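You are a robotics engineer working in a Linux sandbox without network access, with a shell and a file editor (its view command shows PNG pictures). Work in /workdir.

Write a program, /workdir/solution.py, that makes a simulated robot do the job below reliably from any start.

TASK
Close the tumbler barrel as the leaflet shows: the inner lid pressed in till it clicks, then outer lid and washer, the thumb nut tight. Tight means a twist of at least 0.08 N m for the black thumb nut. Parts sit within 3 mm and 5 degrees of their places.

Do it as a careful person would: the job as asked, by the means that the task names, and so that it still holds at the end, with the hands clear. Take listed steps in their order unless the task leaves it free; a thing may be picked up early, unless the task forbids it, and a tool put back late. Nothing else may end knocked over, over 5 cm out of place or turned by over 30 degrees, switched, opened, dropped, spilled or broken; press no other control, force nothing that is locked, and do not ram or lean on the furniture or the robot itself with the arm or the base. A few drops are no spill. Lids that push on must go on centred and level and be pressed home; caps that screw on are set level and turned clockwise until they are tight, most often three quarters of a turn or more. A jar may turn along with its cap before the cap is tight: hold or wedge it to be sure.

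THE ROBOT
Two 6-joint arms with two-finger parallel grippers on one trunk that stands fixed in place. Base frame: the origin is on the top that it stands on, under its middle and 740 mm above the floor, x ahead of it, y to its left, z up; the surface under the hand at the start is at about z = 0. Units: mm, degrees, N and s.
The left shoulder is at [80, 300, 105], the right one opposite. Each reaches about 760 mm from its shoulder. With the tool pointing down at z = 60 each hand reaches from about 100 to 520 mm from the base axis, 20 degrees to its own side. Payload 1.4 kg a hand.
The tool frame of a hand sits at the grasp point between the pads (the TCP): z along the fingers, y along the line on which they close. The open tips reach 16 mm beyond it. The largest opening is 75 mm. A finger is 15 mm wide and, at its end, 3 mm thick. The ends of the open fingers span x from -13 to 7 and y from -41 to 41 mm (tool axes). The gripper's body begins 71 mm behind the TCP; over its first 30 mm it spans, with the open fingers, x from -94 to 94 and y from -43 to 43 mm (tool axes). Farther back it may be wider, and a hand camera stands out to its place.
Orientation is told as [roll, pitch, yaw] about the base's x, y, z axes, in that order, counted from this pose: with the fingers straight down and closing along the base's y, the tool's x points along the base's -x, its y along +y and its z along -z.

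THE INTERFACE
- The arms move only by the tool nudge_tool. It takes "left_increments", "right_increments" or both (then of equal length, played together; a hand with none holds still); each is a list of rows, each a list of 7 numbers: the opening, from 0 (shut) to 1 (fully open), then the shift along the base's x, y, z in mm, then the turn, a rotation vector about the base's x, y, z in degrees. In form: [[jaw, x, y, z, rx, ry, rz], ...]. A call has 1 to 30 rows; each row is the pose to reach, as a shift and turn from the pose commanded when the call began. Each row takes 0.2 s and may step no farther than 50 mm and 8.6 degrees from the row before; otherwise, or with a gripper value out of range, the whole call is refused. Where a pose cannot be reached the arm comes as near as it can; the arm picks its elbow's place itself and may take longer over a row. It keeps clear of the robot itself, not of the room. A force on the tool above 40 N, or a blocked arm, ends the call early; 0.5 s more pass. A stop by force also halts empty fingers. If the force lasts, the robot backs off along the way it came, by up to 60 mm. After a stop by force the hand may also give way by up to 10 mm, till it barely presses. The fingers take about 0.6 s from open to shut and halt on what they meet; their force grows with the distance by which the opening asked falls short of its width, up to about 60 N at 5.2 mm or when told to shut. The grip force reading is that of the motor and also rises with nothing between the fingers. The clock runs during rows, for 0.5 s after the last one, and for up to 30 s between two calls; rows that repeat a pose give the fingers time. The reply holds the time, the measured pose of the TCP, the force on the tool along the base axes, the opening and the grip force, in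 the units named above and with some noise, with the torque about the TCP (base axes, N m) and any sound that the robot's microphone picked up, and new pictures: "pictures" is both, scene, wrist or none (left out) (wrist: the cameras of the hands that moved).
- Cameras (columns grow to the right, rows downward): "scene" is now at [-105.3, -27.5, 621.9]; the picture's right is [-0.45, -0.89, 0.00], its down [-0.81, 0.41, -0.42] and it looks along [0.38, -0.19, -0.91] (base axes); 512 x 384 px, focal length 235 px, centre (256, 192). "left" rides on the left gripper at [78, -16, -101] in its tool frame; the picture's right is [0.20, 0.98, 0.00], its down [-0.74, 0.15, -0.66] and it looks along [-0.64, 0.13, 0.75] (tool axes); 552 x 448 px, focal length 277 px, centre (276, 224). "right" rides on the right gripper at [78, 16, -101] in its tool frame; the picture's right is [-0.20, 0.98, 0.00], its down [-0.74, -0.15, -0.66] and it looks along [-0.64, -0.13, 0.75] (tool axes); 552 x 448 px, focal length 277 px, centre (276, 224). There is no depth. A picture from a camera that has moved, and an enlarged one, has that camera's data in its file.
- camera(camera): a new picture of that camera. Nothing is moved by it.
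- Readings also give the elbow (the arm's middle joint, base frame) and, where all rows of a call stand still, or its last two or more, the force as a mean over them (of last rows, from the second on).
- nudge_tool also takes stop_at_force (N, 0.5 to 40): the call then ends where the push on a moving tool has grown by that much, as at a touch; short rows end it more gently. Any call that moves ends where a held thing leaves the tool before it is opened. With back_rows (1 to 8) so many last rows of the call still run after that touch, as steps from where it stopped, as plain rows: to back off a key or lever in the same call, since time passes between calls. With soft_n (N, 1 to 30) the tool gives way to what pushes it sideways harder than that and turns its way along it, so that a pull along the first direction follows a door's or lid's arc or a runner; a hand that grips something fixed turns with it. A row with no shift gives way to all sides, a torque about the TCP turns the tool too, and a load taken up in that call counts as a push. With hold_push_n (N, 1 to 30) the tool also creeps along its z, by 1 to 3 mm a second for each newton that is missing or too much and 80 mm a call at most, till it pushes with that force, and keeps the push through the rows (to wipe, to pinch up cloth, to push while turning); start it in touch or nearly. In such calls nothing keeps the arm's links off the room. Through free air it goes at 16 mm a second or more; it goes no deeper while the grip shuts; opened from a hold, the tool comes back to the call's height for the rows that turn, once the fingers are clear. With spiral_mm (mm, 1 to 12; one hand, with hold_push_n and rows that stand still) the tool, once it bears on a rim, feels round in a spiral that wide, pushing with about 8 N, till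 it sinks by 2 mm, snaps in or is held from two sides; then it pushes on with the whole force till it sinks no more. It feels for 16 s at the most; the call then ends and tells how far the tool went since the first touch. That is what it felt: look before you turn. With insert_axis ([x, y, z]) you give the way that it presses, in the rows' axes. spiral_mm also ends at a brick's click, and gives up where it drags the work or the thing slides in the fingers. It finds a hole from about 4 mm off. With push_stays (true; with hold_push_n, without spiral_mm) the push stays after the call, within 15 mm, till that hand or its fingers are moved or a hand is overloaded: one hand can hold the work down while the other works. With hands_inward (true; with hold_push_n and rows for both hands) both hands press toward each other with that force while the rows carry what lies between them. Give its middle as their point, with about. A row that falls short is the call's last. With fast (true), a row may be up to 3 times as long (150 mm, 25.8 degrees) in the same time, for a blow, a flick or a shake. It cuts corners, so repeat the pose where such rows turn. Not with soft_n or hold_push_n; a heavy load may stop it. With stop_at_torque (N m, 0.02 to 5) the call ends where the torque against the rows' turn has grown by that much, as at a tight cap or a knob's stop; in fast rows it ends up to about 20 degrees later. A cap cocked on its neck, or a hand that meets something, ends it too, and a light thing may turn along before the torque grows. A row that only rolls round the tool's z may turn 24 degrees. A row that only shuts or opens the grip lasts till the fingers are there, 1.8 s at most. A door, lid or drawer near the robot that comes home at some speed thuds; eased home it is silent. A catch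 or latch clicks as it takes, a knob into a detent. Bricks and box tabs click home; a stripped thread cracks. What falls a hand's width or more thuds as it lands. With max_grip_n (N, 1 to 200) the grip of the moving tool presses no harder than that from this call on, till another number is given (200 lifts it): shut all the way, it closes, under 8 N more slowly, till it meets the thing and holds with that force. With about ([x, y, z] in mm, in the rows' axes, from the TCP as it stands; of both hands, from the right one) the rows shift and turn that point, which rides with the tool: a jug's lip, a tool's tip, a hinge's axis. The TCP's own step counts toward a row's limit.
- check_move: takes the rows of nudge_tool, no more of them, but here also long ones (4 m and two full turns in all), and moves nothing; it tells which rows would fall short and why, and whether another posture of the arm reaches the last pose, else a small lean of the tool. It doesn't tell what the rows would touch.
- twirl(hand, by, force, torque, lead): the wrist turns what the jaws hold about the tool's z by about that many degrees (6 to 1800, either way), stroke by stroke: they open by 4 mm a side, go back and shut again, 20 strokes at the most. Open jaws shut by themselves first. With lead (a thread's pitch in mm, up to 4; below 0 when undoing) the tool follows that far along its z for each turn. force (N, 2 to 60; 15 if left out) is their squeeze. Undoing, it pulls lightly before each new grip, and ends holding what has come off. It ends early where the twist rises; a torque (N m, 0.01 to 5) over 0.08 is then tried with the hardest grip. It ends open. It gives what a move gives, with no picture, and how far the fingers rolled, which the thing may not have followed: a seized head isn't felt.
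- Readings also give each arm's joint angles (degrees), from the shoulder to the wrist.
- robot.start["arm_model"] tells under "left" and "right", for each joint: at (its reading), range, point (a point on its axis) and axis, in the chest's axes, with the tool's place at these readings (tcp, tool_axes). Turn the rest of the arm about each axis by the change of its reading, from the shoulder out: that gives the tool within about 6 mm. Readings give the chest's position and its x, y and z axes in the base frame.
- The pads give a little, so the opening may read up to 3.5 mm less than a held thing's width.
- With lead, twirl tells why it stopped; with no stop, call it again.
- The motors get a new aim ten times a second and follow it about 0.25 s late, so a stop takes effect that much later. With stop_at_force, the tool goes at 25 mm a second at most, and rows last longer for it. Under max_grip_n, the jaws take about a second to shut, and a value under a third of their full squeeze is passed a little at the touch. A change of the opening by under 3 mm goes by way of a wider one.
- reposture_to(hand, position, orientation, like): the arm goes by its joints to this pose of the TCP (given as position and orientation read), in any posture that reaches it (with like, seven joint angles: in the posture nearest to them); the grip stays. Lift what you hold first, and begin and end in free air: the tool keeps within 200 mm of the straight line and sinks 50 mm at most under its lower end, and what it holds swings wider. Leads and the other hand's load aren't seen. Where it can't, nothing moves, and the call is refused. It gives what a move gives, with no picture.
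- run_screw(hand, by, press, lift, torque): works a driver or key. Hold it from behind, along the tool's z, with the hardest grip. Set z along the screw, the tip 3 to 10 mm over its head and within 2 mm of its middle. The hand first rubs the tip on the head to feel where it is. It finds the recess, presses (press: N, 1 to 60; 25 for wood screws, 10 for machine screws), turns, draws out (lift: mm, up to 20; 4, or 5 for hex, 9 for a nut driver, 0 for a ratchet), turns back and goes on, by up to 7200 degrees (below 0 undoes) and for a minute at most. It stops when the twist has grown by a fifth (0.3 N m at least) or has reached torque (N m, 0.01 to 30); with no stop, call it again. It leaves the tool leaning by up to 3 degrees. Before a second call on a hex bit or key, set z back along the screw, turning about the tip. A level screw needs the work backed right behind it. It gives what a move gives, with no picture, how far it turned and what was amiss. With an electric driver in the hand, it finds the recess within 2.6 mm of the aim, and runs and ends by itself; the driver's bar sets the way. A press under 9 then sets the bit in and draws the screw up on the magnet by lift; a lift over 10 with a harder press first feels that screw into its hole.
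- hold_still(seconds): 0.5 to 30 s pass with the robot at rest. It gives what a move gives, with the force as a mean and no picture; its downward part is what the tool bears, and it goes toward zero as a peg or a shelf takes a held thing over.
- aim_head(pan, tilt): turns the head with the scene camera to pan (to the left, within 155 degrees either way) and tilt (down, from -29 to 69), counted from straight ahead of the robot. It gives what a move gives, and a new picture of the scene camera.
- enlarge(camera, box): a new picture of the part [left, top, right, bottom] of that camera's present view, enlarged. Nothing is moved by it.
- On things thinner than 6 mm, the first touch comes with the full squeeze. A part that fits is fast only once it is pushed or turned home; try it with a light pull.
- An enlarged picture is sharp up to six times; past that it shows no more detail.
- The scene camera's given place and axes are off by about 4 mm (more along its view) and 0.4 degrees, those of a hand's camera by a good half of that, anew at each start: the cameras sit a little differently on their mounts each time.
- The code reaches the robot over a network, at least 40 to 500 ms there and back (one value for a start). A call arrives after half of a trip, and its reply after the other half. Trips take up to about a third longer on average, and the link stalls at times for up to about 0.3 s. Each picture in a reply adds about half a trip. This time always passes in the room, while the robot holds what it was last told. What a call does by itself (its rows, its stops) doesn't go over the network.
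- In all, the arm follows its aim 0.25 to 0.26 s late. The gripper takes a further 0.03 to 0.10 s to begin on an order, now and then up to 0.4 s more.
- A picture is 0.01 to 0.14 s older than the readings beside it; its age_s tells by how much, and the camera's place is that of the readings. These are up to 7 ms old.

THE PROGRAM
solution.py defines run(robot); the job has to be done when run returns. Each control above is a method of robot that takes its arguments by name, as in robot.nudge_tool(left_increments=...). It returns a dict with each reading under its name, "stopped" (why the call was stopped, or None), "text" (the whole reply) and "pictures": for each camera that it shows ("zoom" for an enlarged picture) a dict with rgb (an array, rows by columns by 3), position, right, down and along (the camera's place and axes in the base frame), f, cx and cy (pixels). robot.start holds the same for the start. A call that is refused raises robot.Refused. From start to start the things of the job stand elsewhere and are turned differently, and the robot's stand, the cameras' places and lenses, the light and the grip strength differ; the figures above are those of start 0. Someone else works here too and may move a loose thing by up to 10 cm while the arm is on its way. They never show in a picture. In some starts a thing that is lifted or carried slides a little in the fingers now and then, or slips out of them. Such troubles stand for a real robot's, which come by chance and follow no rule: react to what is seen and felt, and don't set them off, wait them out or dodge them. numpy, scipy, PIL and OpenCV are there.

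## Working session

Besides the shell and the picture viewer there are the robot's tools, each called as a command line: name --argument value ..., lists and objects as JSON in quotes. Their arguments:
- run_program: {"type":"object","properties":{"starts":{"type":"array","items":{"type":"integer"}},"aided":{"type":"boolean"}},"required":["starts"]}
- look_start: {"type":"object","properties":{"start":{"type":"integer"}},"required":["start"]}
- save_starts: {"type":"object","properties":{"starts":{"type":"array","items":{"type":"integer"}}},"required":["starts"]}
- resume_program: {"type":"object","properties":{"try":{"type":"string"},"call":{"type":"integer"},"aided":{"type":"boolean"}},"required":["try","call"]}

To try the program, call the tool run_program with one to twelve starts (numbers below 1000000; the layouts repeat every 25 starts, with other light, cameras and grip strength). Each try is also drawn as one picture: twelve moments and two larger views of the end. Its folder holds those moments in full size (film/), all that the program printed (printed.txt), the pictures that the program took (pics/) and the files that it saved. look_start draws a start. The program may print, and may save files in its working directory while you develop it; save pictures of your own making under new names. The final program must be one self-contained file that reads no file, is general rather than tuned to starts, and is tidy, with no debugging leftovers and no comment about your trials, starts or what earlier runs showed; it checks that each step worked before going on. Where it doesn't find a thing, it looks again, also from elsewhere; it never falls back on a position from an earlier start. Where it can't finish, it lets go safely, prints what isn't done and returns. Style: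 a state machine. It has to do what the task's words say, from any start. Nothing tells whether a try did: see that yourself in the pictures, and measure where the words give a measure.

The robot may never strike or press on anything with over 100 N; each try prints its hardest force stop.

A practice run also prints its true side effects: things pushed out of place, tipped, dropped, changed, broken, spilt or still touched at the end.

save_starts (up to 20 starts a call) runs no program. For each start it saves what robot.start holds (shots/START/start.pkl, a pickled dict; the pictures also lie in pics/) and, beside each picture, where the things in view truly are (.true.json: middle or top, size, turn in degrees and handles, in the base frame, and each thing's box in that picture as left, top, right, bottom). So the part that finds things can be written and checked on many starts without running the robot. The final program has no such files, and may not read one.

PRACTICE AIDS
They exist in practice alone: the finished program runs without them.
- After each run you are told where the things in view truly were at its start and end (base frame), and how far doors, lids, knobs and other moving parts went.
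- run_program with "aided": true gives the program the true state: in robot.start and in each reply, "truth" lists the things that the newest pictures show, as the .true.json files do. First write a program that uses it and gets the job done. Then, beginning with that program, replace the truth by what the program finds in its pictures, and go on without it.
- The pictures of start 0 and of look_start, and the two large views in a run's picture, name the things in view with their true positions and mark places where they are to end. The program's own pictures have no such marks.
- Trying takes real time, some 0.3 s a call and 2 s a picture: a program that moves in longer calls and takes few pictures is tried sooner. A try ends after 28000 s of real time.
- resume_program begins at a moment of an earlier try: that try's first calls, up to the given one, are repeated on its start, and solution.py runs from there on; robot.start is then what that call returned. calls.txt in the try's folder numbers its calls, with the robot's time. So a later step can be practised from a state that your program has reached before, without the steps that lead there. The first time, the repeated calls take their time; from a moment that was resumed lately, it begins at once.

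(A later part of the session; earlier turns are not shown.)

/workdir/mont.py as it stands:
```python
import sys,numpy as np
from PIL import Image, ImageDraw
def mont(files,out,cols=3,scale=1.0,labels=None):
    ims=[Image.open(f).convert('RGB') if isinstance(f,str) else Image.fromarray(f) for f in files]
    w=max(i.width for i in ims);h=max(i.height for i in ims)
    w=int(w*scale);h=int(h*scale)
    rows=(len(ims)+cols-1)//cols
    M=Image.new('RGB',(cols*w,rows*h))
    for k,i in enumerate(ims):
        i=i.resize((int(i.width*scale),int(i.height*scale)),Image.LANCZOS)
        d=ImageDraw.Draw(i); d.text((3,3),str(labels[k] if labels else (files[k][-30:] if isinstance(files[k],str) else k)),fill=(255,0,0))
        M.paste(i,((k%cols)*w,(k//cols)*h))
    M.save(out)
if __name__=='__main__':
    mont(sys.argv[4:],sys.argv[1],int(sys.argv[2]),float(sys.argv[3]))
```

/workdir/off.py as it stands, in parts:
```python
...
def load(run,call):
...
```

View /workdir/v/a.png

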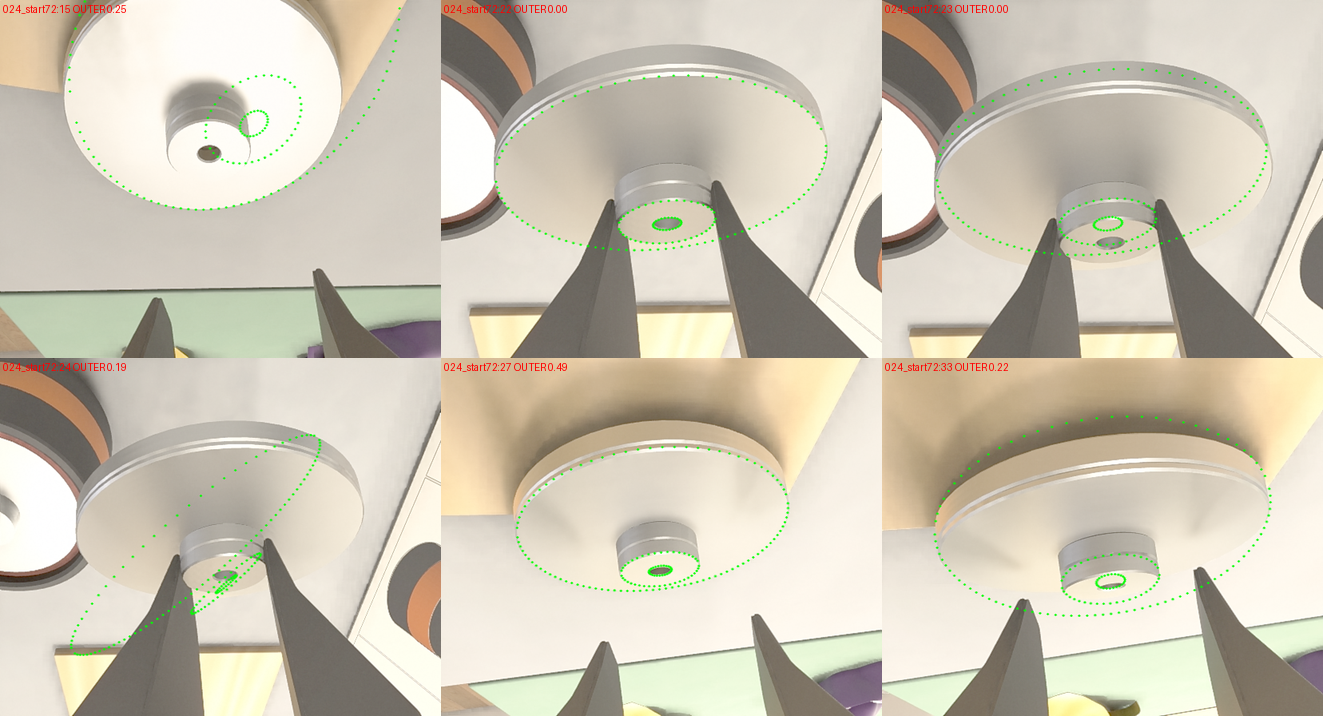

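```bash
cd /workdir && cat dev.py off.py | head -70; cut -c1-200 runs/024_start72/log.txt | grep -v " look " | tail -42 | head -24; grep -n " look " runs/024_start72/log.txt | tail -4 | cut -c1-200
```

```text
import pickle,glob,json,sys,os,time
for f in sorted(glob.glob('/workdir/src/[a-z]_*.py')): exec(compile(open(f).read(),f,'exec'))
from mont import mont
def draw(view,shape,pose,col=(0,255,0),img=None):
    im=view.rgb.astype(np.uint8).copy() if img is None else img
    _,px,n,k,w,e=edge_points(view,shape,pose,0.7)
    for p in px:
        cv2.circle(im,(int(p[0]*16),int(p[1]*16)),14,col,-1,cv2.LINE_AA,4)
    return im
def loadpic(f):
    p=json.load(open(f.replace('.png','.json'))); p['rgb']=cv2.imread(f)[:,:,::-1].copy(); return p
np.set_printoptions(precision=2,suppress=True,linewidth=170)
def shapes(): return {**{s.name:s for s in reversed(list(globals().values())) if isinstance(s,Shape)},**{k:s for k,s in globals().items() if isinstance(s,Shape)}}
def lookview(l):
    rgb=cv2.imdecode(l['jpg'],1); v=View(dict(rgb=rgb,position=l['pos'],right=l['axes'][0],down=l['axes'][1],along=l['axes'][2],f=l['f'],cx=l['centre'][0]+.5,cy=l['centre'][1]+.5))
    v.blocked=np.unpackbits(l['blocked'])[:v.blocked.size].reshape(v.blocked.shape); return v
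def getlog(run): return pickle.load(open(f'/workdir/runs/{run}/log.pkl','rb'))
# offline loading of job snapshots
import pickle,glob,sys,os,io,zlib,base64
import numpy as np
src=''.join(open(f).read() for f in sorted(glob.glob('/workdir/src/[a-z]_*.py')))
exec(compile(src,'lib','exec'),globals())
np.set_printoptions(precision=2,suppress=True,linewidth=200)
class FakeRobot:
    Refused=Exception
def load(run,call):
    L=pickle.load(open(f'/workdir/runs/{run}/log.pkl','rb'))
    S=[s for s in L['snaps'] if s[0]==call][0]
    reading=[c[2] for c in L['calls'][:call] if 'left_position' in c[2]][-1]
    class Un(pickle.Unpickler):
        def persistent_load(s,k): return FakeRobot if k=='robot' else reading if k=='reading' else np.zeros(k[1],k[2]) if isinstance(k,tuple) else globals()[k]
        def find_class(s,m,n): return globals()[n] if n in globals() and m not in ('numpy','builtins') and not m.startswith('numpy') else super().find_class(m,n)
    job=Un(io.BytesIO(zlib.decompress(base64.b64decode(S[2])))).load()
    for h in job.hands: h.reading=reading
    return job,L
def truth(L,call,name):
    o=None
    for c in L['calls'][:call]:
        for t in c[2].get('truth') or []:
            if t['name']==name: o=t
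    return o
[125] TROUBLE the outer lid is not where it was
[125] == recover OUTER right t=204
[125] == survey OUTER right t=204
[136] {'thumb nut': [552.0, -264.0, 8.0], 'washer': [427.0, -201.0, 17.0], 'barrel': [178.0, -203.0, 0.0], 'outer lid': [607.0, -114.0, 8.0]} [ 482.  -153.6   -6.9]
[136] == choose OUTER right t=212
[136] tilt 44 aside [ 485. -115.    9.] err [ 0.25 -0.22  0.19  3.34 -1.69 -1.75 -1.63 -2.36  0.23  0.15]
[136] == pick OUTER right t=212
[142] TROUBLE the outer lid is not where it was
[142] == recover OUTER right t=239
[142] == survey OUTER right t=239
[177] {'thumb nut': [552.0, -264.0, 8.0], 'washer': [427.0, -201.0, 17.0], 'barrel': [178.0, -203.0, 0.0]} [ 482.  -153.6   -6.9]
[177] == sweep OUTER right t=247
[278] TROUBLE the outer lid is nowhere to be seen
[278] == recover OUTER left t=478
[278] == survey OUTER left t=478
[313] {'thumb nut': [552.0, -264.0, 8.0], 'washer': [427.0, -201.0, 17.0], 'barrel': [178.0, -203.0, 0.0]} [ 482.  -153.6   -6.9]
[313] == sweep OUTER left t=490
[361] == choose OUTER right t=634
[361] tilt 8 aside None err [ 0.23 -0.22  0.14  3.4  -1.69 -1.81 -1.49 -1.81  0.29  0.18]
[361] == pick OUTER right t=634
[364] TROUBLE the outer lid is not where it was
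[364] == recover OUTER right t=650
[364] == survey OUTER right t=650
[365] TROUBLE the right arm has no free way
227:[359]  look 170 UPTURNED foot [-206.63 -218.3   192.21] off [ 26.55  20.86 -24.55] tilt 3.3 sup 0.11 seen 1.00 at [ 31.64 210.24  16.73]
228:[360]  look 171 UPTURNED foot [-254.53 -195.46  239.12] off [-3.83 -5.74 -3.61] tilt 6.1 sup 0.07 seen 1.00 at [-31.23 231.29  -8.18]
229:[361]  look 172 UPTURNED foot [-223.1  -189.45  202.16] off [  3.11   8.57 -10.2 ] tilt 0.7 sup 0.09 seen 1.00 at [ -1.29 199.7   14.07]
233:[364]  look 173 OUTER foot [11.98 15.99 83.29] off [-10.11  24.83  10.52] tilt 39.7 sup 0.08 seen 0.99 at [-5.68 95.48 15.98]
```

```bash
cd /workdir && cut -c1-190 runs/024_start63/log.txt | awk '/== choose/ {c++} c>=1' | grep -v "^\[[0-9]*\]  look [0-9]* \(BARREL\|UPT\)" | head -135
```

```text
[9] == choose INNER right t=10
[13]  look 0 OUTER foot [-15.89 -10.55  71.44] off [-12.18 -11.23   1.05] tilt 1.1 sup 0.71 seen 1.00 at [ 338.88 -238.12    8.51]
[15]  look 1 INNER foot [25.86  3.87 60.27] off [ 0.27  0.88 -0.56] tilt 0.3 sup 0.93 seen 1.00 at [ 227.53 -140.26    9.54]
[17] tilt 0 aside None err [-0.01 -0.46  0.41  0.7  -0.97 -2.32 -1.79 -4.78 -8.26  0.82]
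[17] == choose INNER right t=57
[17] tilt 0 aside None err [-0.01 -0.46  0.41  0.7  -0.97 -2.32 -1.79 -4.78 -8.26  0.82]
[17] == pick INNER right t=57
[20]  look 3 INNER foot [ 0.09  1.56 78.08] off [-1.53 -0.2   0.32] tilt 0.3 sup 0.92 seen 0.99 at [ 229.32 -139.73    8.91]
[22]  look 4 INNER foot [-0.59  1.2  38.45] off [0.19 1.34 0.17] tilt 0.2 sup 0.84 seen 0.88 at [ 228.09 -139.32    8.85]
[25] lowered, left 0.0 tcp [ 228.52 -139.51   32.08] roll 0 F [0.9 0.3 1.3] M [-0.03 -0.02 -0.01] w 37.8
[29]  look 5 INNER foot [ 0.27 -0.02 22.69] off [-0.15 -0.02 -0.33] tilt 0.3 sup 0.87 seen 0.79 at [ 228.09 -138.92   44.93]
[29] == carry INNER right t=72
[30] TROUBLE the right arm fell short
[30] == recover INNER right t=77
[31] == set_aside INNER right t=80
[33]  look 6 INNER foot [ 0.27 -0.01 22.69] off [-0.    0.01  0.  ] tilt 0.0 sup 0.88 seen 0.79 at [ 226.87 -140.28   41.24]
[40] lowered, left 8.1 tcp [ 227.85 -139.42   31.89] roll 0 F [0.3 0.  2.9] M [0.02 0.05 0.04] w 16.7
[44] == choose INNER right t=95
[44] tilt 0 aside None err [-0.04 -0.52  0.25  1.   -0.88 -2.79 -1.63 -4.82 -7.95  0.99]
[44] == pick INNER right t=95
[47]  look 7 INNER foot [ 0.32  0.67 78.84] off [ 0.15  0.75 -0.37] tilt 0.2 sup 0.92 seen 0.99 at [ 226.98 -139.46    9.36]
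[49]  look 8 INNER foot [-1.22 -0.6  39.69] off [-0.28 -0.5   0.19] tilt 0.3 sup 0.85 seen 0.87 at [ 227.82 -139.93    8.9 ]
[53] lowered, left -0.2 tcp [ 228.27 -139.39   31.78] roll 0 F [1.  1.2 2.7] M [-0.08 -0.01  0.02] w 37.6
[58]  look 9 INNER foot [ 0.88 -0.02 22.7 ] off [-0.02  0.37 -0.21] tilt 0.4 sup 0.87 seen 0.81 at [ 227.87 -139.35   43.94]
[58] == carry INNER right t=110
[60]  look 10 INNER foot [ 0.83 -0.04 22.77] off [-0.05 -0.03  0.07] tilt 0.0 sup 0.79 seen 0.81 at [  50.33 -156.95  112.15]
[63]  look 12 INNER foot [ 0.8  -0.05 22.81] off [-0.04 -0.01  0.04] tilt 0.1 sup 0.73 seen 0.81 at [   8.55 -157.98   99.7 ]
[63] == insert INNER right t=119
[70] lowered, left 6.8 tcp [   6.09 -158.37  101.72] roll 1 F [0.1 3.6 5.8] M [-0.19  0.14 -0.06] w 16.7
[71] sunk, left 10.5 tcp [   7.05 -158.45  101.44] roll 2 F [-0.9  3.2  8.6] M [-0.16  0.19 -0.1 ] w 16.7
[72]  look 14 INNER foot [ 0.75 -0.03 22.9 ] off [-0.05  0.02  0.09] tilt 0.2 sup 0.59 seen 0.81 at [   7.36 -159.18   78.54]
[83] lowered, left 7.4 tcp [   5.5  -158.51  102.43] roll 1 F [-0.1  0.9  4. ] M [-0.17  0.11 -0.07] w 16.7
[84] sunk, left 11.4 tcp [   5.61 -158.23  102.43] roll 1 F [ 0.1 -0.1  4.1] M [-0.16  0.13 -0.06] w 16.7
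[85]  look 15 INNER foot [ 0.73 -0.04 22.89] off [-0.02 -0.   -0.01] tilt 0.1 sup 0.62 seen 0.81 at [   6.02 -158.85   79.54]
[98] lowered, left 7.0 tcp [   6.4  -159.57  102.  ] roll 1 F [-0.2  2.2  6.2] M [-0.3  0.1  0. ] w 16.7
[99] sunk, left 10.4 tcp [   6.68 -159.32  101.43] roll 1 F [-0.4  1.4  7.3] M [-0.31  0.17 -0.01] w 16.7
[100]  look 16 INNER foot [ 0.84 -0.03 22.88] off [ 0.11  0.01 -0.01] tilt 0.5 sup 0.60 seen 0.81 at [   7.14 -160.09   78.55]
[117] lowered, left -0.3 tcp [   7.16 -157.56   94.72] roll 1 F [-0.2  0.1 -0.2] M [-0.03 -0.03  0.03] w 16.7
[118] sunk, left 3.8 tcp [   7.26 -157.56   94.82] roll 1 F [-1.2  0.1  0.9] M [-0.06 -0.02  0.  ] w 16.7
[119]  look 17 INNER foot [ 0.82 -0.04 22.89] off [-0.02 -0.01  0.02] tilt 0.1 sup 0.60 seen 0.81 at [   7.68 -158.2    71.93]
[119] == press INNER right t=177
[128] TROUBLE the inner lid does not click
[128] == recover INNER right t=187
[131] == set_aside INNER right t=193
[133]  look 18 INNER foot [ 0.9  -0.01 22.7 ] off [ 0.08  0.04 -0.2 ] tilt 0.1 sup 0.88 seen 0.81 at [ 226.95 -142.2    40.99]
[141] lowered, left 8.0 tcp [ 228.58 -138.84   31.64] roll 0 F [0.4 1.  5.7] M [-0.06  0.1  -0.02] w 16.7
[145] == choose INNER right t=210
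[145] tilt 0 aside None err [ 0.01 -0.48  0.27  0.98 -0.92 -3.03 -1.74 -4.63 -7.79  0.9 ]
[145] == pick INNER right t=210
[148]  look 19 INNER foot [ 0.66  3.72 79.02] off [-0.25  3.93 -0.06] tilt 0.2 sup 0.92 seen 0.99 at [ 225.66 -136.64    9.06]
[150]  look 20 INNER foot [-1.11  2.41 38.6 ] off [-0.4   0.9  -0.29] tilt 0.2 sup 0.85 seen 0.88 at [ 225.05 -135.9     9.08]
[153] lowered, left -0.2 tcp [ 225.13 -136.11   31.7 ] roll -0 F [4.7 4.3 2. ] M [-0.1   0.02 -0.03] w 37.8
[157]  look 21 INNER foot [ 0.16 -0.02 22.71] off [-0.17  0.1  -0.07] tilt 0.3 sup 0.88 seen 0.80 at [ 225.26 -136.2    43.35]
[157] == carry INNER right t=222
[159]  look 22 INNER foot [ 0.09 -0.05 22.82] off [-0.07 -0.02  0.11] tilt 0.1 sup 0.75 seen 0.79 at [  37.41 -132.03  116.02]
[162]  look 24 INNER foot [ 0.11 -0.03 22.79] off [ 0.02  0.02 -0.02] tilt 0.0 sup 0.71 seen 0.79 at [   7.67 -162.82  100.23]
[162] == insert INNER right t=232
[177] lowered, left 0.2 tcp [   7.48 -159.     95.25] roll 30 F [0.3 0.5 0.6] M [-0.04  0.01 -0.01] w 16.7
[179] sunk, left 0.4 tcp [   8.11 -159.24   91.5 ] roll 30 F [-0.9  1.2  9.6] M [-0.01  0.12 -0.03] w 16.7
[180]  look 26 INNER foot [ 0.04 -0.03 22.86] off [-0.07 -0.    0.06] tilt 0.2 sup 0.61 seen 0.79 at [   8.3  -159.34   68.64]
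[180] == press INNER right t=250
[182] HEARD snap
[182] == let_go INNER right t=253
[185] == inspect INNER right t=257
[186]  look 27 WITH_INNER foot [  0.47   2.5  138.77] off [ 0.64  0.08 -0.11] tilt 0.3 sup 0.95 seen 0.96 at [   7.97 -159.45    0.53]
[187]  look 28 INNER foot [ 0.72  1.78 71.2 ] off [-0.33 -0.6   0.11] tilt 0.2 sup 0.65 seen 0.98 at [   8.08 -159.05   68.09]
[187] SITS inner lid True [-0.12  0.11 -0.43] tilt 0.2 sup 0.65
[187] == choose OUTER right t=257
[187] tilt 0 aside None err [ 0.01 -0.54  0.34  0.99 -0.9  -3.31 -1.89 -4.51 -7.5   1.02]
[187] == pick OUTER right t=257
[190]  look 29 OUTER foot [-4.08 -0.42 63.41] off [-0.23 -1.08 -0.37] tilt 0.0 sup 0.78 seen 0.94 at [ 333.33 -252.55    9.36]
[193]  look 30 OUTER foot [ 0.91  0.91 35.85] off [ 0.87  0.59 -0.03] tilt 0.1 sup 0.82 seen 0.90 at [ 332.61 -252.29    9.3 ]
[198] lowered, left -0.2 tcp [ 333.25 -252.52   32.88] roll -1 F [0.7 0.3 2.7] M [-0.04 -0.01  0.06] w 47.7
[202]  look 31 OUTER foot [-0.04 -0.04 23.76] off [-0.22  0.03  0.12] tilt 0.1 sup 0.72 seen 0.84 at [ 333.82 -251.13   43.86]
[202] == carry OUTER right t=279
[204]  look 32 OUTER foot [-0.04 -0.05 23.79] off [ 0.   -0.01  0.03] tilt 0.2 sup 0.65 seen 0.84 at [  89.68 -155.97  107.22]
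[205]  look 33 WITH_INNER foot [ -3.54  96.27 117.85] off [-1.54  0.48 -0.56] tilt 0.0 sup 0.94 seen 0.91 at [   7.3  -158.24    0.7 ]
[207]  look 34 OUTER foot [-0.14 -0.11 23.77] off [-0.11 -0.06 -0.02] tilt 0.4 sup 0.66 seen 0.84 at [   7.64 -158.51  125.06]
[207] == insert OUTER right t=291
[208]  look 35 WITH_INNER foot [ -0.24   2.21 148.51] off [ 0.27  0.37 -0.02] tilt 0.1 sup 0.88 seen 0.43 at [   7.13 -159.17    0.3 ]
[216] lowered, left -0.3 tcp [   7.07 -159.36  112.47] roll 30 F [-0.5 -0.2 -0.6] M [-0.01 -0.08 -0.03] w 27.3
[220] sunk, left 6.0 tcp [   6.95 -160.02  103.83] roll 30 F [ 0.9 -0.4  5. ] M [0.03 0.09 0.01] w 27.3
[221]  look 36 OUTER foot [-0.2  -0.07 23.78] off [-0.05  0.04  0.01] tilt 0.3 sup 0.74 seen 0.84 at [   7.15 -160.14   80.05]
[221] == let_go OUTER right t=305
[224] == inspect OUTER right t=309
[225]  look 37 WITH_OUTER foot [ -2.06  -0.26 140.45] off [0.93 0.66 0.34] tilt 0.4 sup 0.76 seen 0.96 at [   7.49 -159.8    -0.04]
[226]  look 38 OUTER foot [-0.17 -0.27 66.17] off [ 0.17 -0.36 -0.32] tilt 0.4 sup 0.76 seen 0.95 at [   7.97 -160.1    74.27]
[226] SITS outer lid True [-0.01 -0.14  0.31] tilt 0.4 sup 0.76
[226] == choose WASHER right t=309
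[226] tilt 0 aside None err [ 0.09 -0.43  0.3   0.99 -0.97 -3.6  -1.96 -4.33 -7.11  0.73]
[226] == pick WASHER right t=309
[229]  look 39 WASHER foot [-0.09 -1.7  51.29] off [ 0.21 -0.49  2.38] tilt 1.1 sup 0.81 seen 1.00 at [ 188.85 -251.72   14.62]
[231]  look 40 WASHER foot [-1.87 -0.31 32.42] off [-2.72 -0.5   3.96] tilt 3.4 sup 0.78 seen 1.00 at [ 189.51 -250.68   13.03]
[237] lowered, left 0.2 tcp [ 188.89 -252.06   30.23] roll 41 F [0.8 0.3 1.9] M [ 0.02  0.04 -0.01] w 39.2
[240]  look 41 WASHER foot [-1.08 -0.18 13.23] off [-2.36 -0.93  0.01] tilt 1.0 sup 0.93 seen 0.74 at [ 189.01 -252.42   48.78]
[240] == carry WASHER right t=328
[242]  look 42 WASHER foot [-0.82 -0.11 12.84] off [ 0.25  0.08 -0.39] tilt 0.3 sup 0.95 seen 0.74 at [  -2.05 -150.96  140.13]
[243]  look 43 WITH_OUTER foot [ 13.91   0.07 152.59] off [-1.41 -0.24 -0.15] tilt 0.5 sup 0.82 seen 0.93 at [   6.6  -159.3     0.12]
[245]  look 44 WASHER foot [-0.64 -0.03 12.57] off [ 0.18  0.08 -0.27] tilt 0.3 sup 0.96 seen 0.75 at [  -3.91 -150.88  129.67]
[245] == insert WASHER right t=335
[246]  look 45 WITH_OUTER foot [ 14.28  -2.72 142.03] off [-0.51 -0.56 -0.37] tilt 0.5 sup 0.78 seen 0.91 at [   7.66 -158.66    0.07]
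[247]  look 46 STUD_TIP foot [13.52 -2.85 30.14] off [-0.42 -0.69 -0.  ] tilt 0.0 sup 0.64 seen 1.00 at [   8.34 -158.2   111.96]
[262] lowered, left -0.9 tcp [   8.51 -159.03  115.49] roll 25 F [-0.4  0.3 -0.1] M [-0.03 -0.01  0.03] w 18.5
[265] sunk, left 3.3 tcp [   8.77 -159.06  108.74] roll 25 F [-0.3  1.9  6. ] M [-0.05  0.    0.  ] w 18.5
[266]  look 47 WASHER foot [-1.1  -0.21 13.42] off [-0.46 -0.18  0.85] tilt 1.9 sup 0.73 seen 0.75 at [   8.23 -158.28   95.31]
[266] == let_go WASHER right t=355
[269] == inspect WASHER right t=360
[270]  look 48 WITH_OUTER foot [ -0.77   1.77 139.49] off [ 0.04 -0.61 -0.33] tilt 0.4 sup 0.76 seen 0.95 at [   8.1  -158.99    0.03]
[271]  look 49 WASHER foot [ 1.    1.31 45.67] off [ 0.29 -0.15 -0.93] tilt 3.7 sup 0.70 seen 1.00 at [   8.81 -159.46   93.87]
[271] SITS washer True [ 0.2  -0.29  0.84] tilt 3.7 sup 0.70
[271] == choose NUT right t=360
[271] tilt 0 aside None err [ 0.06 -0.48  0.41  0.92 -0.93 -3.19 -1.81 -4.56 -7.03  0.77]
[271] == pick NUT right t=360
[274]  look 50 NUT foot [ 4.08  0.5  60.7 ] off [ 2.09  0.69 -1.22] tilt 0.2 sup 0.76 seen 1.00 at [60.35 46.2   1.21]
[276]  look 51 NUT foot [-1.28 -0.31 34.61] off [-0.41 -0.23  0.29] tilt 0.3 sup 0.80 seen 1.00 at [61.59 45.68  0.49]
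[279] TROUBLE the right arm was held up
[279] == recover NUT right t=374
[281] == choose NUT right t=378
[281] tilt -12 aside None err [ 0.01 -0.38  0.35  0.94 -0.97 -3.21 -1.82 -4.31 -7.44  0.53]
[281] == pick NUT right t=378
[284]  look 52 NUT foot [-11.5   -0.07  65.02] off [ 0.43  0.5  -2.07] tilt 2.6 sup 0.71 seen 1.00 at [61.59 46.05  2.4 ]
[286]  look 53 NUT foot [-3.7  -0.06 34.21] off [ 1.02 -0.62 -0.39] tilt 3.9 sup 0.72 seen 1.00 at [60.78 45.71  2.85]
[289] lowered, left -0.3 tcp [63.63 46.36 21.96] roll -80 F [-0.2  0.6  0.4] M [-0.01 -0.03 -0.04] w 47.3
[293]  look 54 NUT foot [-2.61 -0.58 20.78] off [-0.71 -0.31  0.86] tilt 5.3 sup 0.78 seen 0.71 at [61.77 46.93 34.35]
[293] == carry NUT right t=391
[295]  look 55 NUT foot [-3.15  0.17 20.63] off [-0.53  0.75 -0.15] tilt 8.3 sup 0.75 seen 0.71 at [  28.29 -170.8   134.31]
[296]  look 56 WITH_OUTER foot [-12.06  13.91 156.34] off [-0.16  0.56  0.32] tilt 0.3 sup 0.86 seen 0.87 at [   8.08 -158.96   -0.36]
[298]  look 57 NUT foot [-2.88  0.37 20.24] off [ 0.27  0.2  -0.39] tilt 0.9 sup 0.77 seen 0.71 at [  -2.86 -160.6   126.4 ]
[298] == insert NUT right t=404
[299]  look 58 WITH_OUTER foot [-20.47   7.27 144.7 ] off [ 0.63 -0.38 -1.45] tilt 0.7 sup 0.89 seen 0.77 at [   8.08 -158.45    1.  ]
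[300]  look 59 STUD_TIP foot [ 6.68  0.49 36.09] off [ 1.24 -1.36  0.36] tilt 0.0 sup 0.42 seen 0.83 at [   9.58 -157.11  113.15]
[315] HEARD pop
[315] lowered, left -2.7 tcp [   7.44 -159.65  122.81] roll 58 F [0.1 1.3 2.7] M [-0.08  0.09  0.03] w 26.2
[316] sunk, left 6.2 tcp [   7.21 -160.6   122.73] roll 57 F [2.9 0.9 4.4] M [-0.13  0.14  0.09] w 26.2
[317]  look 60 NUT foot [-3.22  0.34 20.16] off [-0.35 -0.03 -0.08] tilt 2.6 sup 0.78 seen 0.71 at [   8.33 -159.18  102.39]
```

```bash
cd /workdir && grep -H "HEARD" runs/*/log.txt | awk '{print $3,$4,$5,$6}' | sort | uniq -c; grep -H "HEARD pop" runs/*/log.txt; python3 - <<'EOF'
import pickle
L=pickle.load(open('runs/024_start63/log.pkl','rb'))
for i in range(305,318):
    n,k,r=L['calls'][i]
    rows=k.get('right_increments')
    tr={t['name']:(t['centre'],t['tilt']) for t in r.get('truth') or [] if t['name'] in('inner lid','black thumb nut','tumbler barrel','outer lid')}
    print(i+1,n,rows and [round(x,1) for x in rows[-1][1:]],r.get('right_position'),r.get('right_ft_force'),r.get('heard'),tr)
print(L['calls'][314][2]['text'])
EOF
cut -c1-190 runs/024_start63/log.txt | sed -n '/^\[317\]/,/^\[400\]/p' | head -50
```

```text
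      2 pop   
     43 snap   
runs/013_start11/log.txt:[324] HEARD pop
runs/024_start63/log.txt:[315] HEARD pop
306 nudge_tool [-0.2, -0.3, 0.2, -0.2, -0.1, 0.1] [1.2, -149.3, 137.0] [-0.6, 0.5, -0.5] None {'tumbler barrel': ([9.0, -151.0, 40.0], 0), 'outer lid': ([9.0, -152.0, 84.0], 0), 'inner lid': ([9.0, -151.0, 90.0], 0), 'black thumb nut': ([10.0, -153.0, 123.0], 4)}
307 nudge_tool [-0.3, -0.1, 0.2, -0.1, -0.1, 0.1] [0.9, -149.5, 137.0] [-0.1, -0.1, 0.8] None {'tumbler barrel': ([9.0, -151.0, 40.0], 0), 'outer lid': ([9.0, -152.0, 84.0], 0), 'inner lid': ([9.0, -151.0, 90.0], 0), 'black thumb nut': ([10.0, -153.0, 123.0], 4)}
308 nudge_tool [-0.1, 0.0, -2.5, -0.1, -0.1, 0.0] [1.2, -149.4, 135.1] [-0.5, 0.9, 1.8] None {'tumbler barrel': ([9.0, -151.0, 40.0], 0), 'outer lid': ([9.0, -152.0, 84.0], 0), 'inner lid': ([9.0, -151.0, 90.0], 0), 'black thumb nut': ([10.0, -153.0, 122.0], 4)}
309 nudge_tool [-0.3, -0.1, -2.5, -0.1, -0.1, 0.1] [1.1, -149.7, 133.4] [-0.4, 0.6, 0.7] None {'tumbler barrel': ([9.0, -151.0, 40.0], 0), 'outer lid': ([9.0, -152.0, 84.0], 0), 'inner lid': ([9.0, -151.0, 90.0], 0), 'black thumb nut': ([10.0, -153.0, 120.0], 4)}
310 nudge_tool [-0.2, 0.2, -2.5, -0.1, -0.0, -0.1] [0.2, -149.3, 131.6] [0.8, 0.3, 1.0] None {'tumbler barrel': ([9.0, -151.0, 40.0], 0), 'outer lid': ([9.0, -152.0, 84.0], 0), 'inner lid': ([9.0, -151.0, 90.0], 0), 'black thumb nut': ([9.0, -152.0, 118.0], 4)}
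311 nudge_tool [0.4, -0.1, -2.5, -0.1, -0.1, -0.1] [1.0, -148.7, 128.0] [0.9, -0.3, 0.1] None {'tumbler barrel': ([9.0, -151.0, 40.0], 0), 'outer lid': ([9.0, -152.0, 84.0], 0), 'inner lid': ([9.0, -151.0, 90.0], 0), 'black thumb nut': ([9.0, -152.0, 115.0], 4)}
312 nudge_tool [-0.1, -0.5, -2.5, 0.2, 0.2, -0.0] [0.3, -148.8, 126.3] [-0.4, 1.4, 1.2] None {'tumbler barrel': ([9.0, -151.0, 40.0], 0), 'outer lid': ([9.0, -152.0, 84.0], 0), 'inner lid': ([9.0, -151.0, 90.0], 0), 'black thumb nut': ([9.0, -152.0, 113.0], 4)}
313 nudge_tool [0.4, -0.5, -1.2, -0.0, 0.0, -0.1] [0.2, -148.8, 125.8] [-0.5, 0.7, 1.1] None {'tumbler barrel': ([9.0, -151.0, 40.0], 0), 'outer lid': ([9.0, -152.0, 84.0], 0), 'inner lid': ([9.0, -151.0, 90.0], 0), 'black thumb nut': ([9.0, -152.0, 112.0], 4)}
314 nudge_tool [0.4, -0.5, -0.7, -0.0, 0.0, -0.1] [0.2, -149.2, 125.6] [-0.1, 3.2, 1.4] None {'tumbler barrel': ([9.0, -151.0, 40.0], 0), 'outer lid': ([9.0, -152.0, 84.0], 0), 'inner lid': ([9.0, -151.0, 90.0], 0), 'black thumb nut': ([9.0, -152.0, 112.0], 4)}
315 nudge_tool [0.0, -0.0, -2.5, -0.0, -0.0, 0.0] [1.0, -149.0, 122.6] [0.1, 1.3, 2.7] pop {'tumbler barrel': ([9.0, -151.0, 40.0], 0), 'outer lid': ([9.0, -152.0, 84.0], 0), 'inner lid': ([10.0, -152.0, 91.0], 2), 'black thumb nut': ([10.0, -152.0, 109.0], 2)}
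316 nudge_tool [0.3, -3.0, -5.0, -1.4, -0.3, -0.3] [0.8, -150.0, 122.5] [2.9, 0.9, 4.4] None {'tumbler barrel': ([9.0, -151.0, 40.0], 0), 'outer lid': ([9.0, -152.0, 84.0], 0), 'inner lid': ([10.0, -152.0, 91.0], 2), 'black thumb nut': ([10.0, -152.0, 109.0], 2)}
317 enlarge None None None None {'tumbler barrel': ([9.0, -151.0, 40.0], 0), 'outer lid': ([9.0, -152.0, 84.0], 0), 'inner lid': ([10.0, -152.0, 91.0], 2), 'black thumb nut': ([10.0, -152.0, 109.0], 2)}
318 nudge_tool [-0.5, 2.0, 4.9, 1.2, 0.2, 0.3] [1.4, -149.5, 123.0] [0.2, 1.1, 2.2] None {'tumbler barrel': ([9.0, -151.0, 40.0], 0), 'outer lid': ([9.0, -152.0, 84.0], 0), 'inner lid': ([10.0, -152.0, 91.0], 2), 'black thumb nut': ([10.0, -152.0, 110.0], 2)}
t: 420.9
left_position: [265.9, 334.9, 305.3]
left_orientation: [28.2, -21.7, -55.4]
left_ft_force: [-0.8, 0.3, 0.1]
left_ft_torque: [-0.01, 0.0, 0.02]
left_grip_width: 4.6
left_gripper_force: 0.3
left_joint angles: [-0.5, -25.0, 0.0, 85.2, 84.8, 89.7, -50.3]
left_elbow: [-32.0, 298.9, 344.0]
right_position: [1.0, -149.0, 122.6]
right_orientation: [-3.8, 11.7, -165.2]
right_ft_force: [0.1, 1.3, 2.7]
right_ft_torque: [-0.08, 0.09, 0.03]
right_grip_width: 26.2
right_gripper_force: 32.9
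right_joint angles: [137.2, -20.1, 0.0, 124.5, 78.7, 101.9, -57.7]
right_elbow: [111.7, -348.0, 353.0]
right joints allow a turn about the tool's z of: [200.0, -60.0]
chest position: [-0.2, -0.1, 105.1]
chest axes: [[1.0, 0.0, 0.0], [0.0, 1.0, 0.0], [0.0, 0.0, 1.0]]
head pan, tilt: [-15.0, 60.1]
heard: pop
[317]  look 60 NUT foot [-3.22  0.34 20.16] off [-0.35 -0.03 -0.08] tilt 2.6 sup 0.78 seen 0.71 at [   8.33 -159.18  102.39]
[317] == screw NUT right t=422
[322] wheel -169>-166 at -166 tcp [   9.03 -158.72  122.81] roll 73 F [ 0.9 -1.9 -3.9] M [ 0.01  0.05 -0.05] w 41.1
[323]  look 61 NUT foot [ 0.34  0.01 20.15] off [0.35 0.09 0.22] tilt 0.1 sup 0.73 seen 1.00 at [   9.31 -158.66  102.67]
[337] TROUBLE the inner lid does not click
[337] == recover NUT right t=448
[341] == search_barrel NUT right t=454
[344]  look 62 WITH_OUTER foot [  6.21   3.17 142.25] off [-0.85 -2.23  0.05] tilt 0.4 sup 0.70 seen 1.00 at [  10.09 -157.93   -0.31]
[345]  look 63 CLOSED foot [  6.2    3.18 142.24] off [-0.86 -2.22  0.04] tilt 0.4 sup 0.69 seen 1.00 at [  10.07 -157.93   -0.3 ]
[346]  look 64 NUT foot [-13.87  -3.05  42.86] off [-1.27 -1.05 -6.65] tilt 0.3 sup 0.84 seen 1.00 at [  10.34 -158.68  101.27]
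[346] SITS thumb nut False [ 0.06 -0.21  6.58] tilt 0.3 sup 0.84
[346] == choose NUT right t=459
[346] tilt 0 aside None err [ 0.09 -0.32  0.25  1.01 -1.13 -3.28 -1.83 -4.42 -7.51  0.33]
[346] == pick NUT right t=459
[349]  look 65 NUT foot [ 1.93  1.28 59.48] off [ 0.19  0.74 -0.4 ] tilt 1.1 sup 0.80 seen 1.00 at [   8.99 -158.9   101.42]
[351]  look 66 NUT foot [-2.4   0.38 33.52] off [-0.12  0.67 -0.11] tilt 0.5 sup 0.73 seen 1.00 at [   8.27 -158.83  101.38]
[354] lowered, left -0.4 tcp [   8.5  -159.92  120.57] roll -16 F [0.1 0.5 0.8] M [-0.05 -0.07  0.02] w 47.1
[355] == screw NUT right t=474
[358] wheel 84>198 at -163 tcp [   6.97 -156.98  122.41] roll 76 F [1.5 2.2 3.2] M [-0.04 -0.03  0.03] w 41.1
[359]  look 67 NUT foot [ 0.98  2.06 20.83] off [ 0.75 -0.77  0.21] tilt 0.1 sup 0.73 seen 1.00 at [   8.44 -158.4   101.56]
[373] TROUBLE the inner lid does not click
[373] == recover NUT right t=498
[377] == search_barrel NUT right t=505
[380]  look 68 WITH_OUTER foot [ -1.94  20.89 144.26] off [-1.7   0.34 -0.13] tilt 0.7 sup 0.72 seen 0.98 at [   9.77 -156.84   -0.42]
[381]  look 69 CLOSED foot [ -1.93  20.9  144.3 ] off [-1.69  0.35 -0.09] tilt 0.7 sup 0.71 seen 0.98 at [   9.76 -156.85   -0.46]
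[382]  look 70 NUT foot [-3.63  9.44 43.38] off [-0.04 -0.24 -6.76] tilt 2.6 sup 0.75 seen 1.00 at [   9.56 -157.98  101.12]
[382] SITS thumb nut False [-0.56 -0.12  6.55] tilt 2.5 sup 0.75
[382] == choose NUT right t=510
[382] tilt 0 aside None err [ 0.09 -0.32  0.24  1.01 -1.12 -3.27 -1.83 -4.42 -7.51  0.33]
[382] == pick NUT right t=510
[385]  look 71 NUT foot [ 2.39  0.41 57.69] off [ 0.6   0.29 -0.32] tilt 1.9 sup 0.81 seen 1.00 at [   9.26 -158.69  101.26]
[387]  look 72 NUT foot [-1.54 -0.4  36.33] off [-0.51  0.38  0.59] tilt 0.4 sup 0.76 seen 1.00 at [   8.43 -158.51  100.86]
[390] lowered, left -0.7 tcp [   8.8  -158.95  119.58] roll -11 F [-0.9 -0.3  1.7] M [0.02 0.01 0.  ] w 47.1
[391] == screw NUT right t=525
[394] wheel 90>195 at -166 tcp [   9.18 -156.31  121.15] roll 73 F [-1.2  2.3  0.3] M [ 0.03  0.03 -0.01] w 41.1
[395]  look 73 NUT foot [-0.33  2.52 19.4 ] off [ 0.4   0.16 -1.32] tilt 0.1 sup 0.73 seen 1.00 at [   9.44 -158.64  101.73]
[413] TROUBLE the inner lid does not click
[413] == recover NUT right t=554
[417] == search_barrel NUT right t=560
[420]  look 74 WITH_OUTER foot [ 12.55   3.49 146.76] off [0.18 0.89 0.21] tilt 0.5 sup 0.68 seen 1.00 at [   9.2  -158.05   -0.83]
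[421]  look 75 CLOSED foot [ 13.03   3.29 146.79] off [0.67 0.69 0.25] tilt 0.4 sup 0.68 seen 1.00 at [   9.35 -158.54   -0.91]
[422]  look 76 NUT foot [ 4.04  4.84 45.22] off [-0.53 -0.02 -6.91] tilt 1.5 sup 0.75 seen 1.00 at [   9.62 -158.87  101.07]
[422] SITS thumb nut False [-0.18  0.05  6.98] tilt 1.4 sup 0.75
[422] == choose NUT right t=565
[422] tilt 0 aside None err [ 0.08 -0.33  0.25  1.01 -1.11 -3.27 -1.82 -4.42 -7.5   0.34]
[422] == pick NUT right t=565
[425]  look 77 NUT foot [ 1.3  -0.   57.54] off [-0.22  0.25  0.17] tilt 0.3 sup 0.82 seen 1.00 at [   9.08 -158.45  100.96]
[427]  look 78 NUT foot [-0.5   0.24 35.61] off [ 0.01  0.1  -0.58] tilt 1.1 sup 0.78 seen 1.00 at [   8.84 -158.48  101.32]
[430] lowered, left -0.8 tcp [   8.56 -158.91  120.1 ] roll -16 F [ 0.5  0.8 -0.2] M [-0.04  0.04  0.01] w 47.1
[431] == screw NUT right t=581
```

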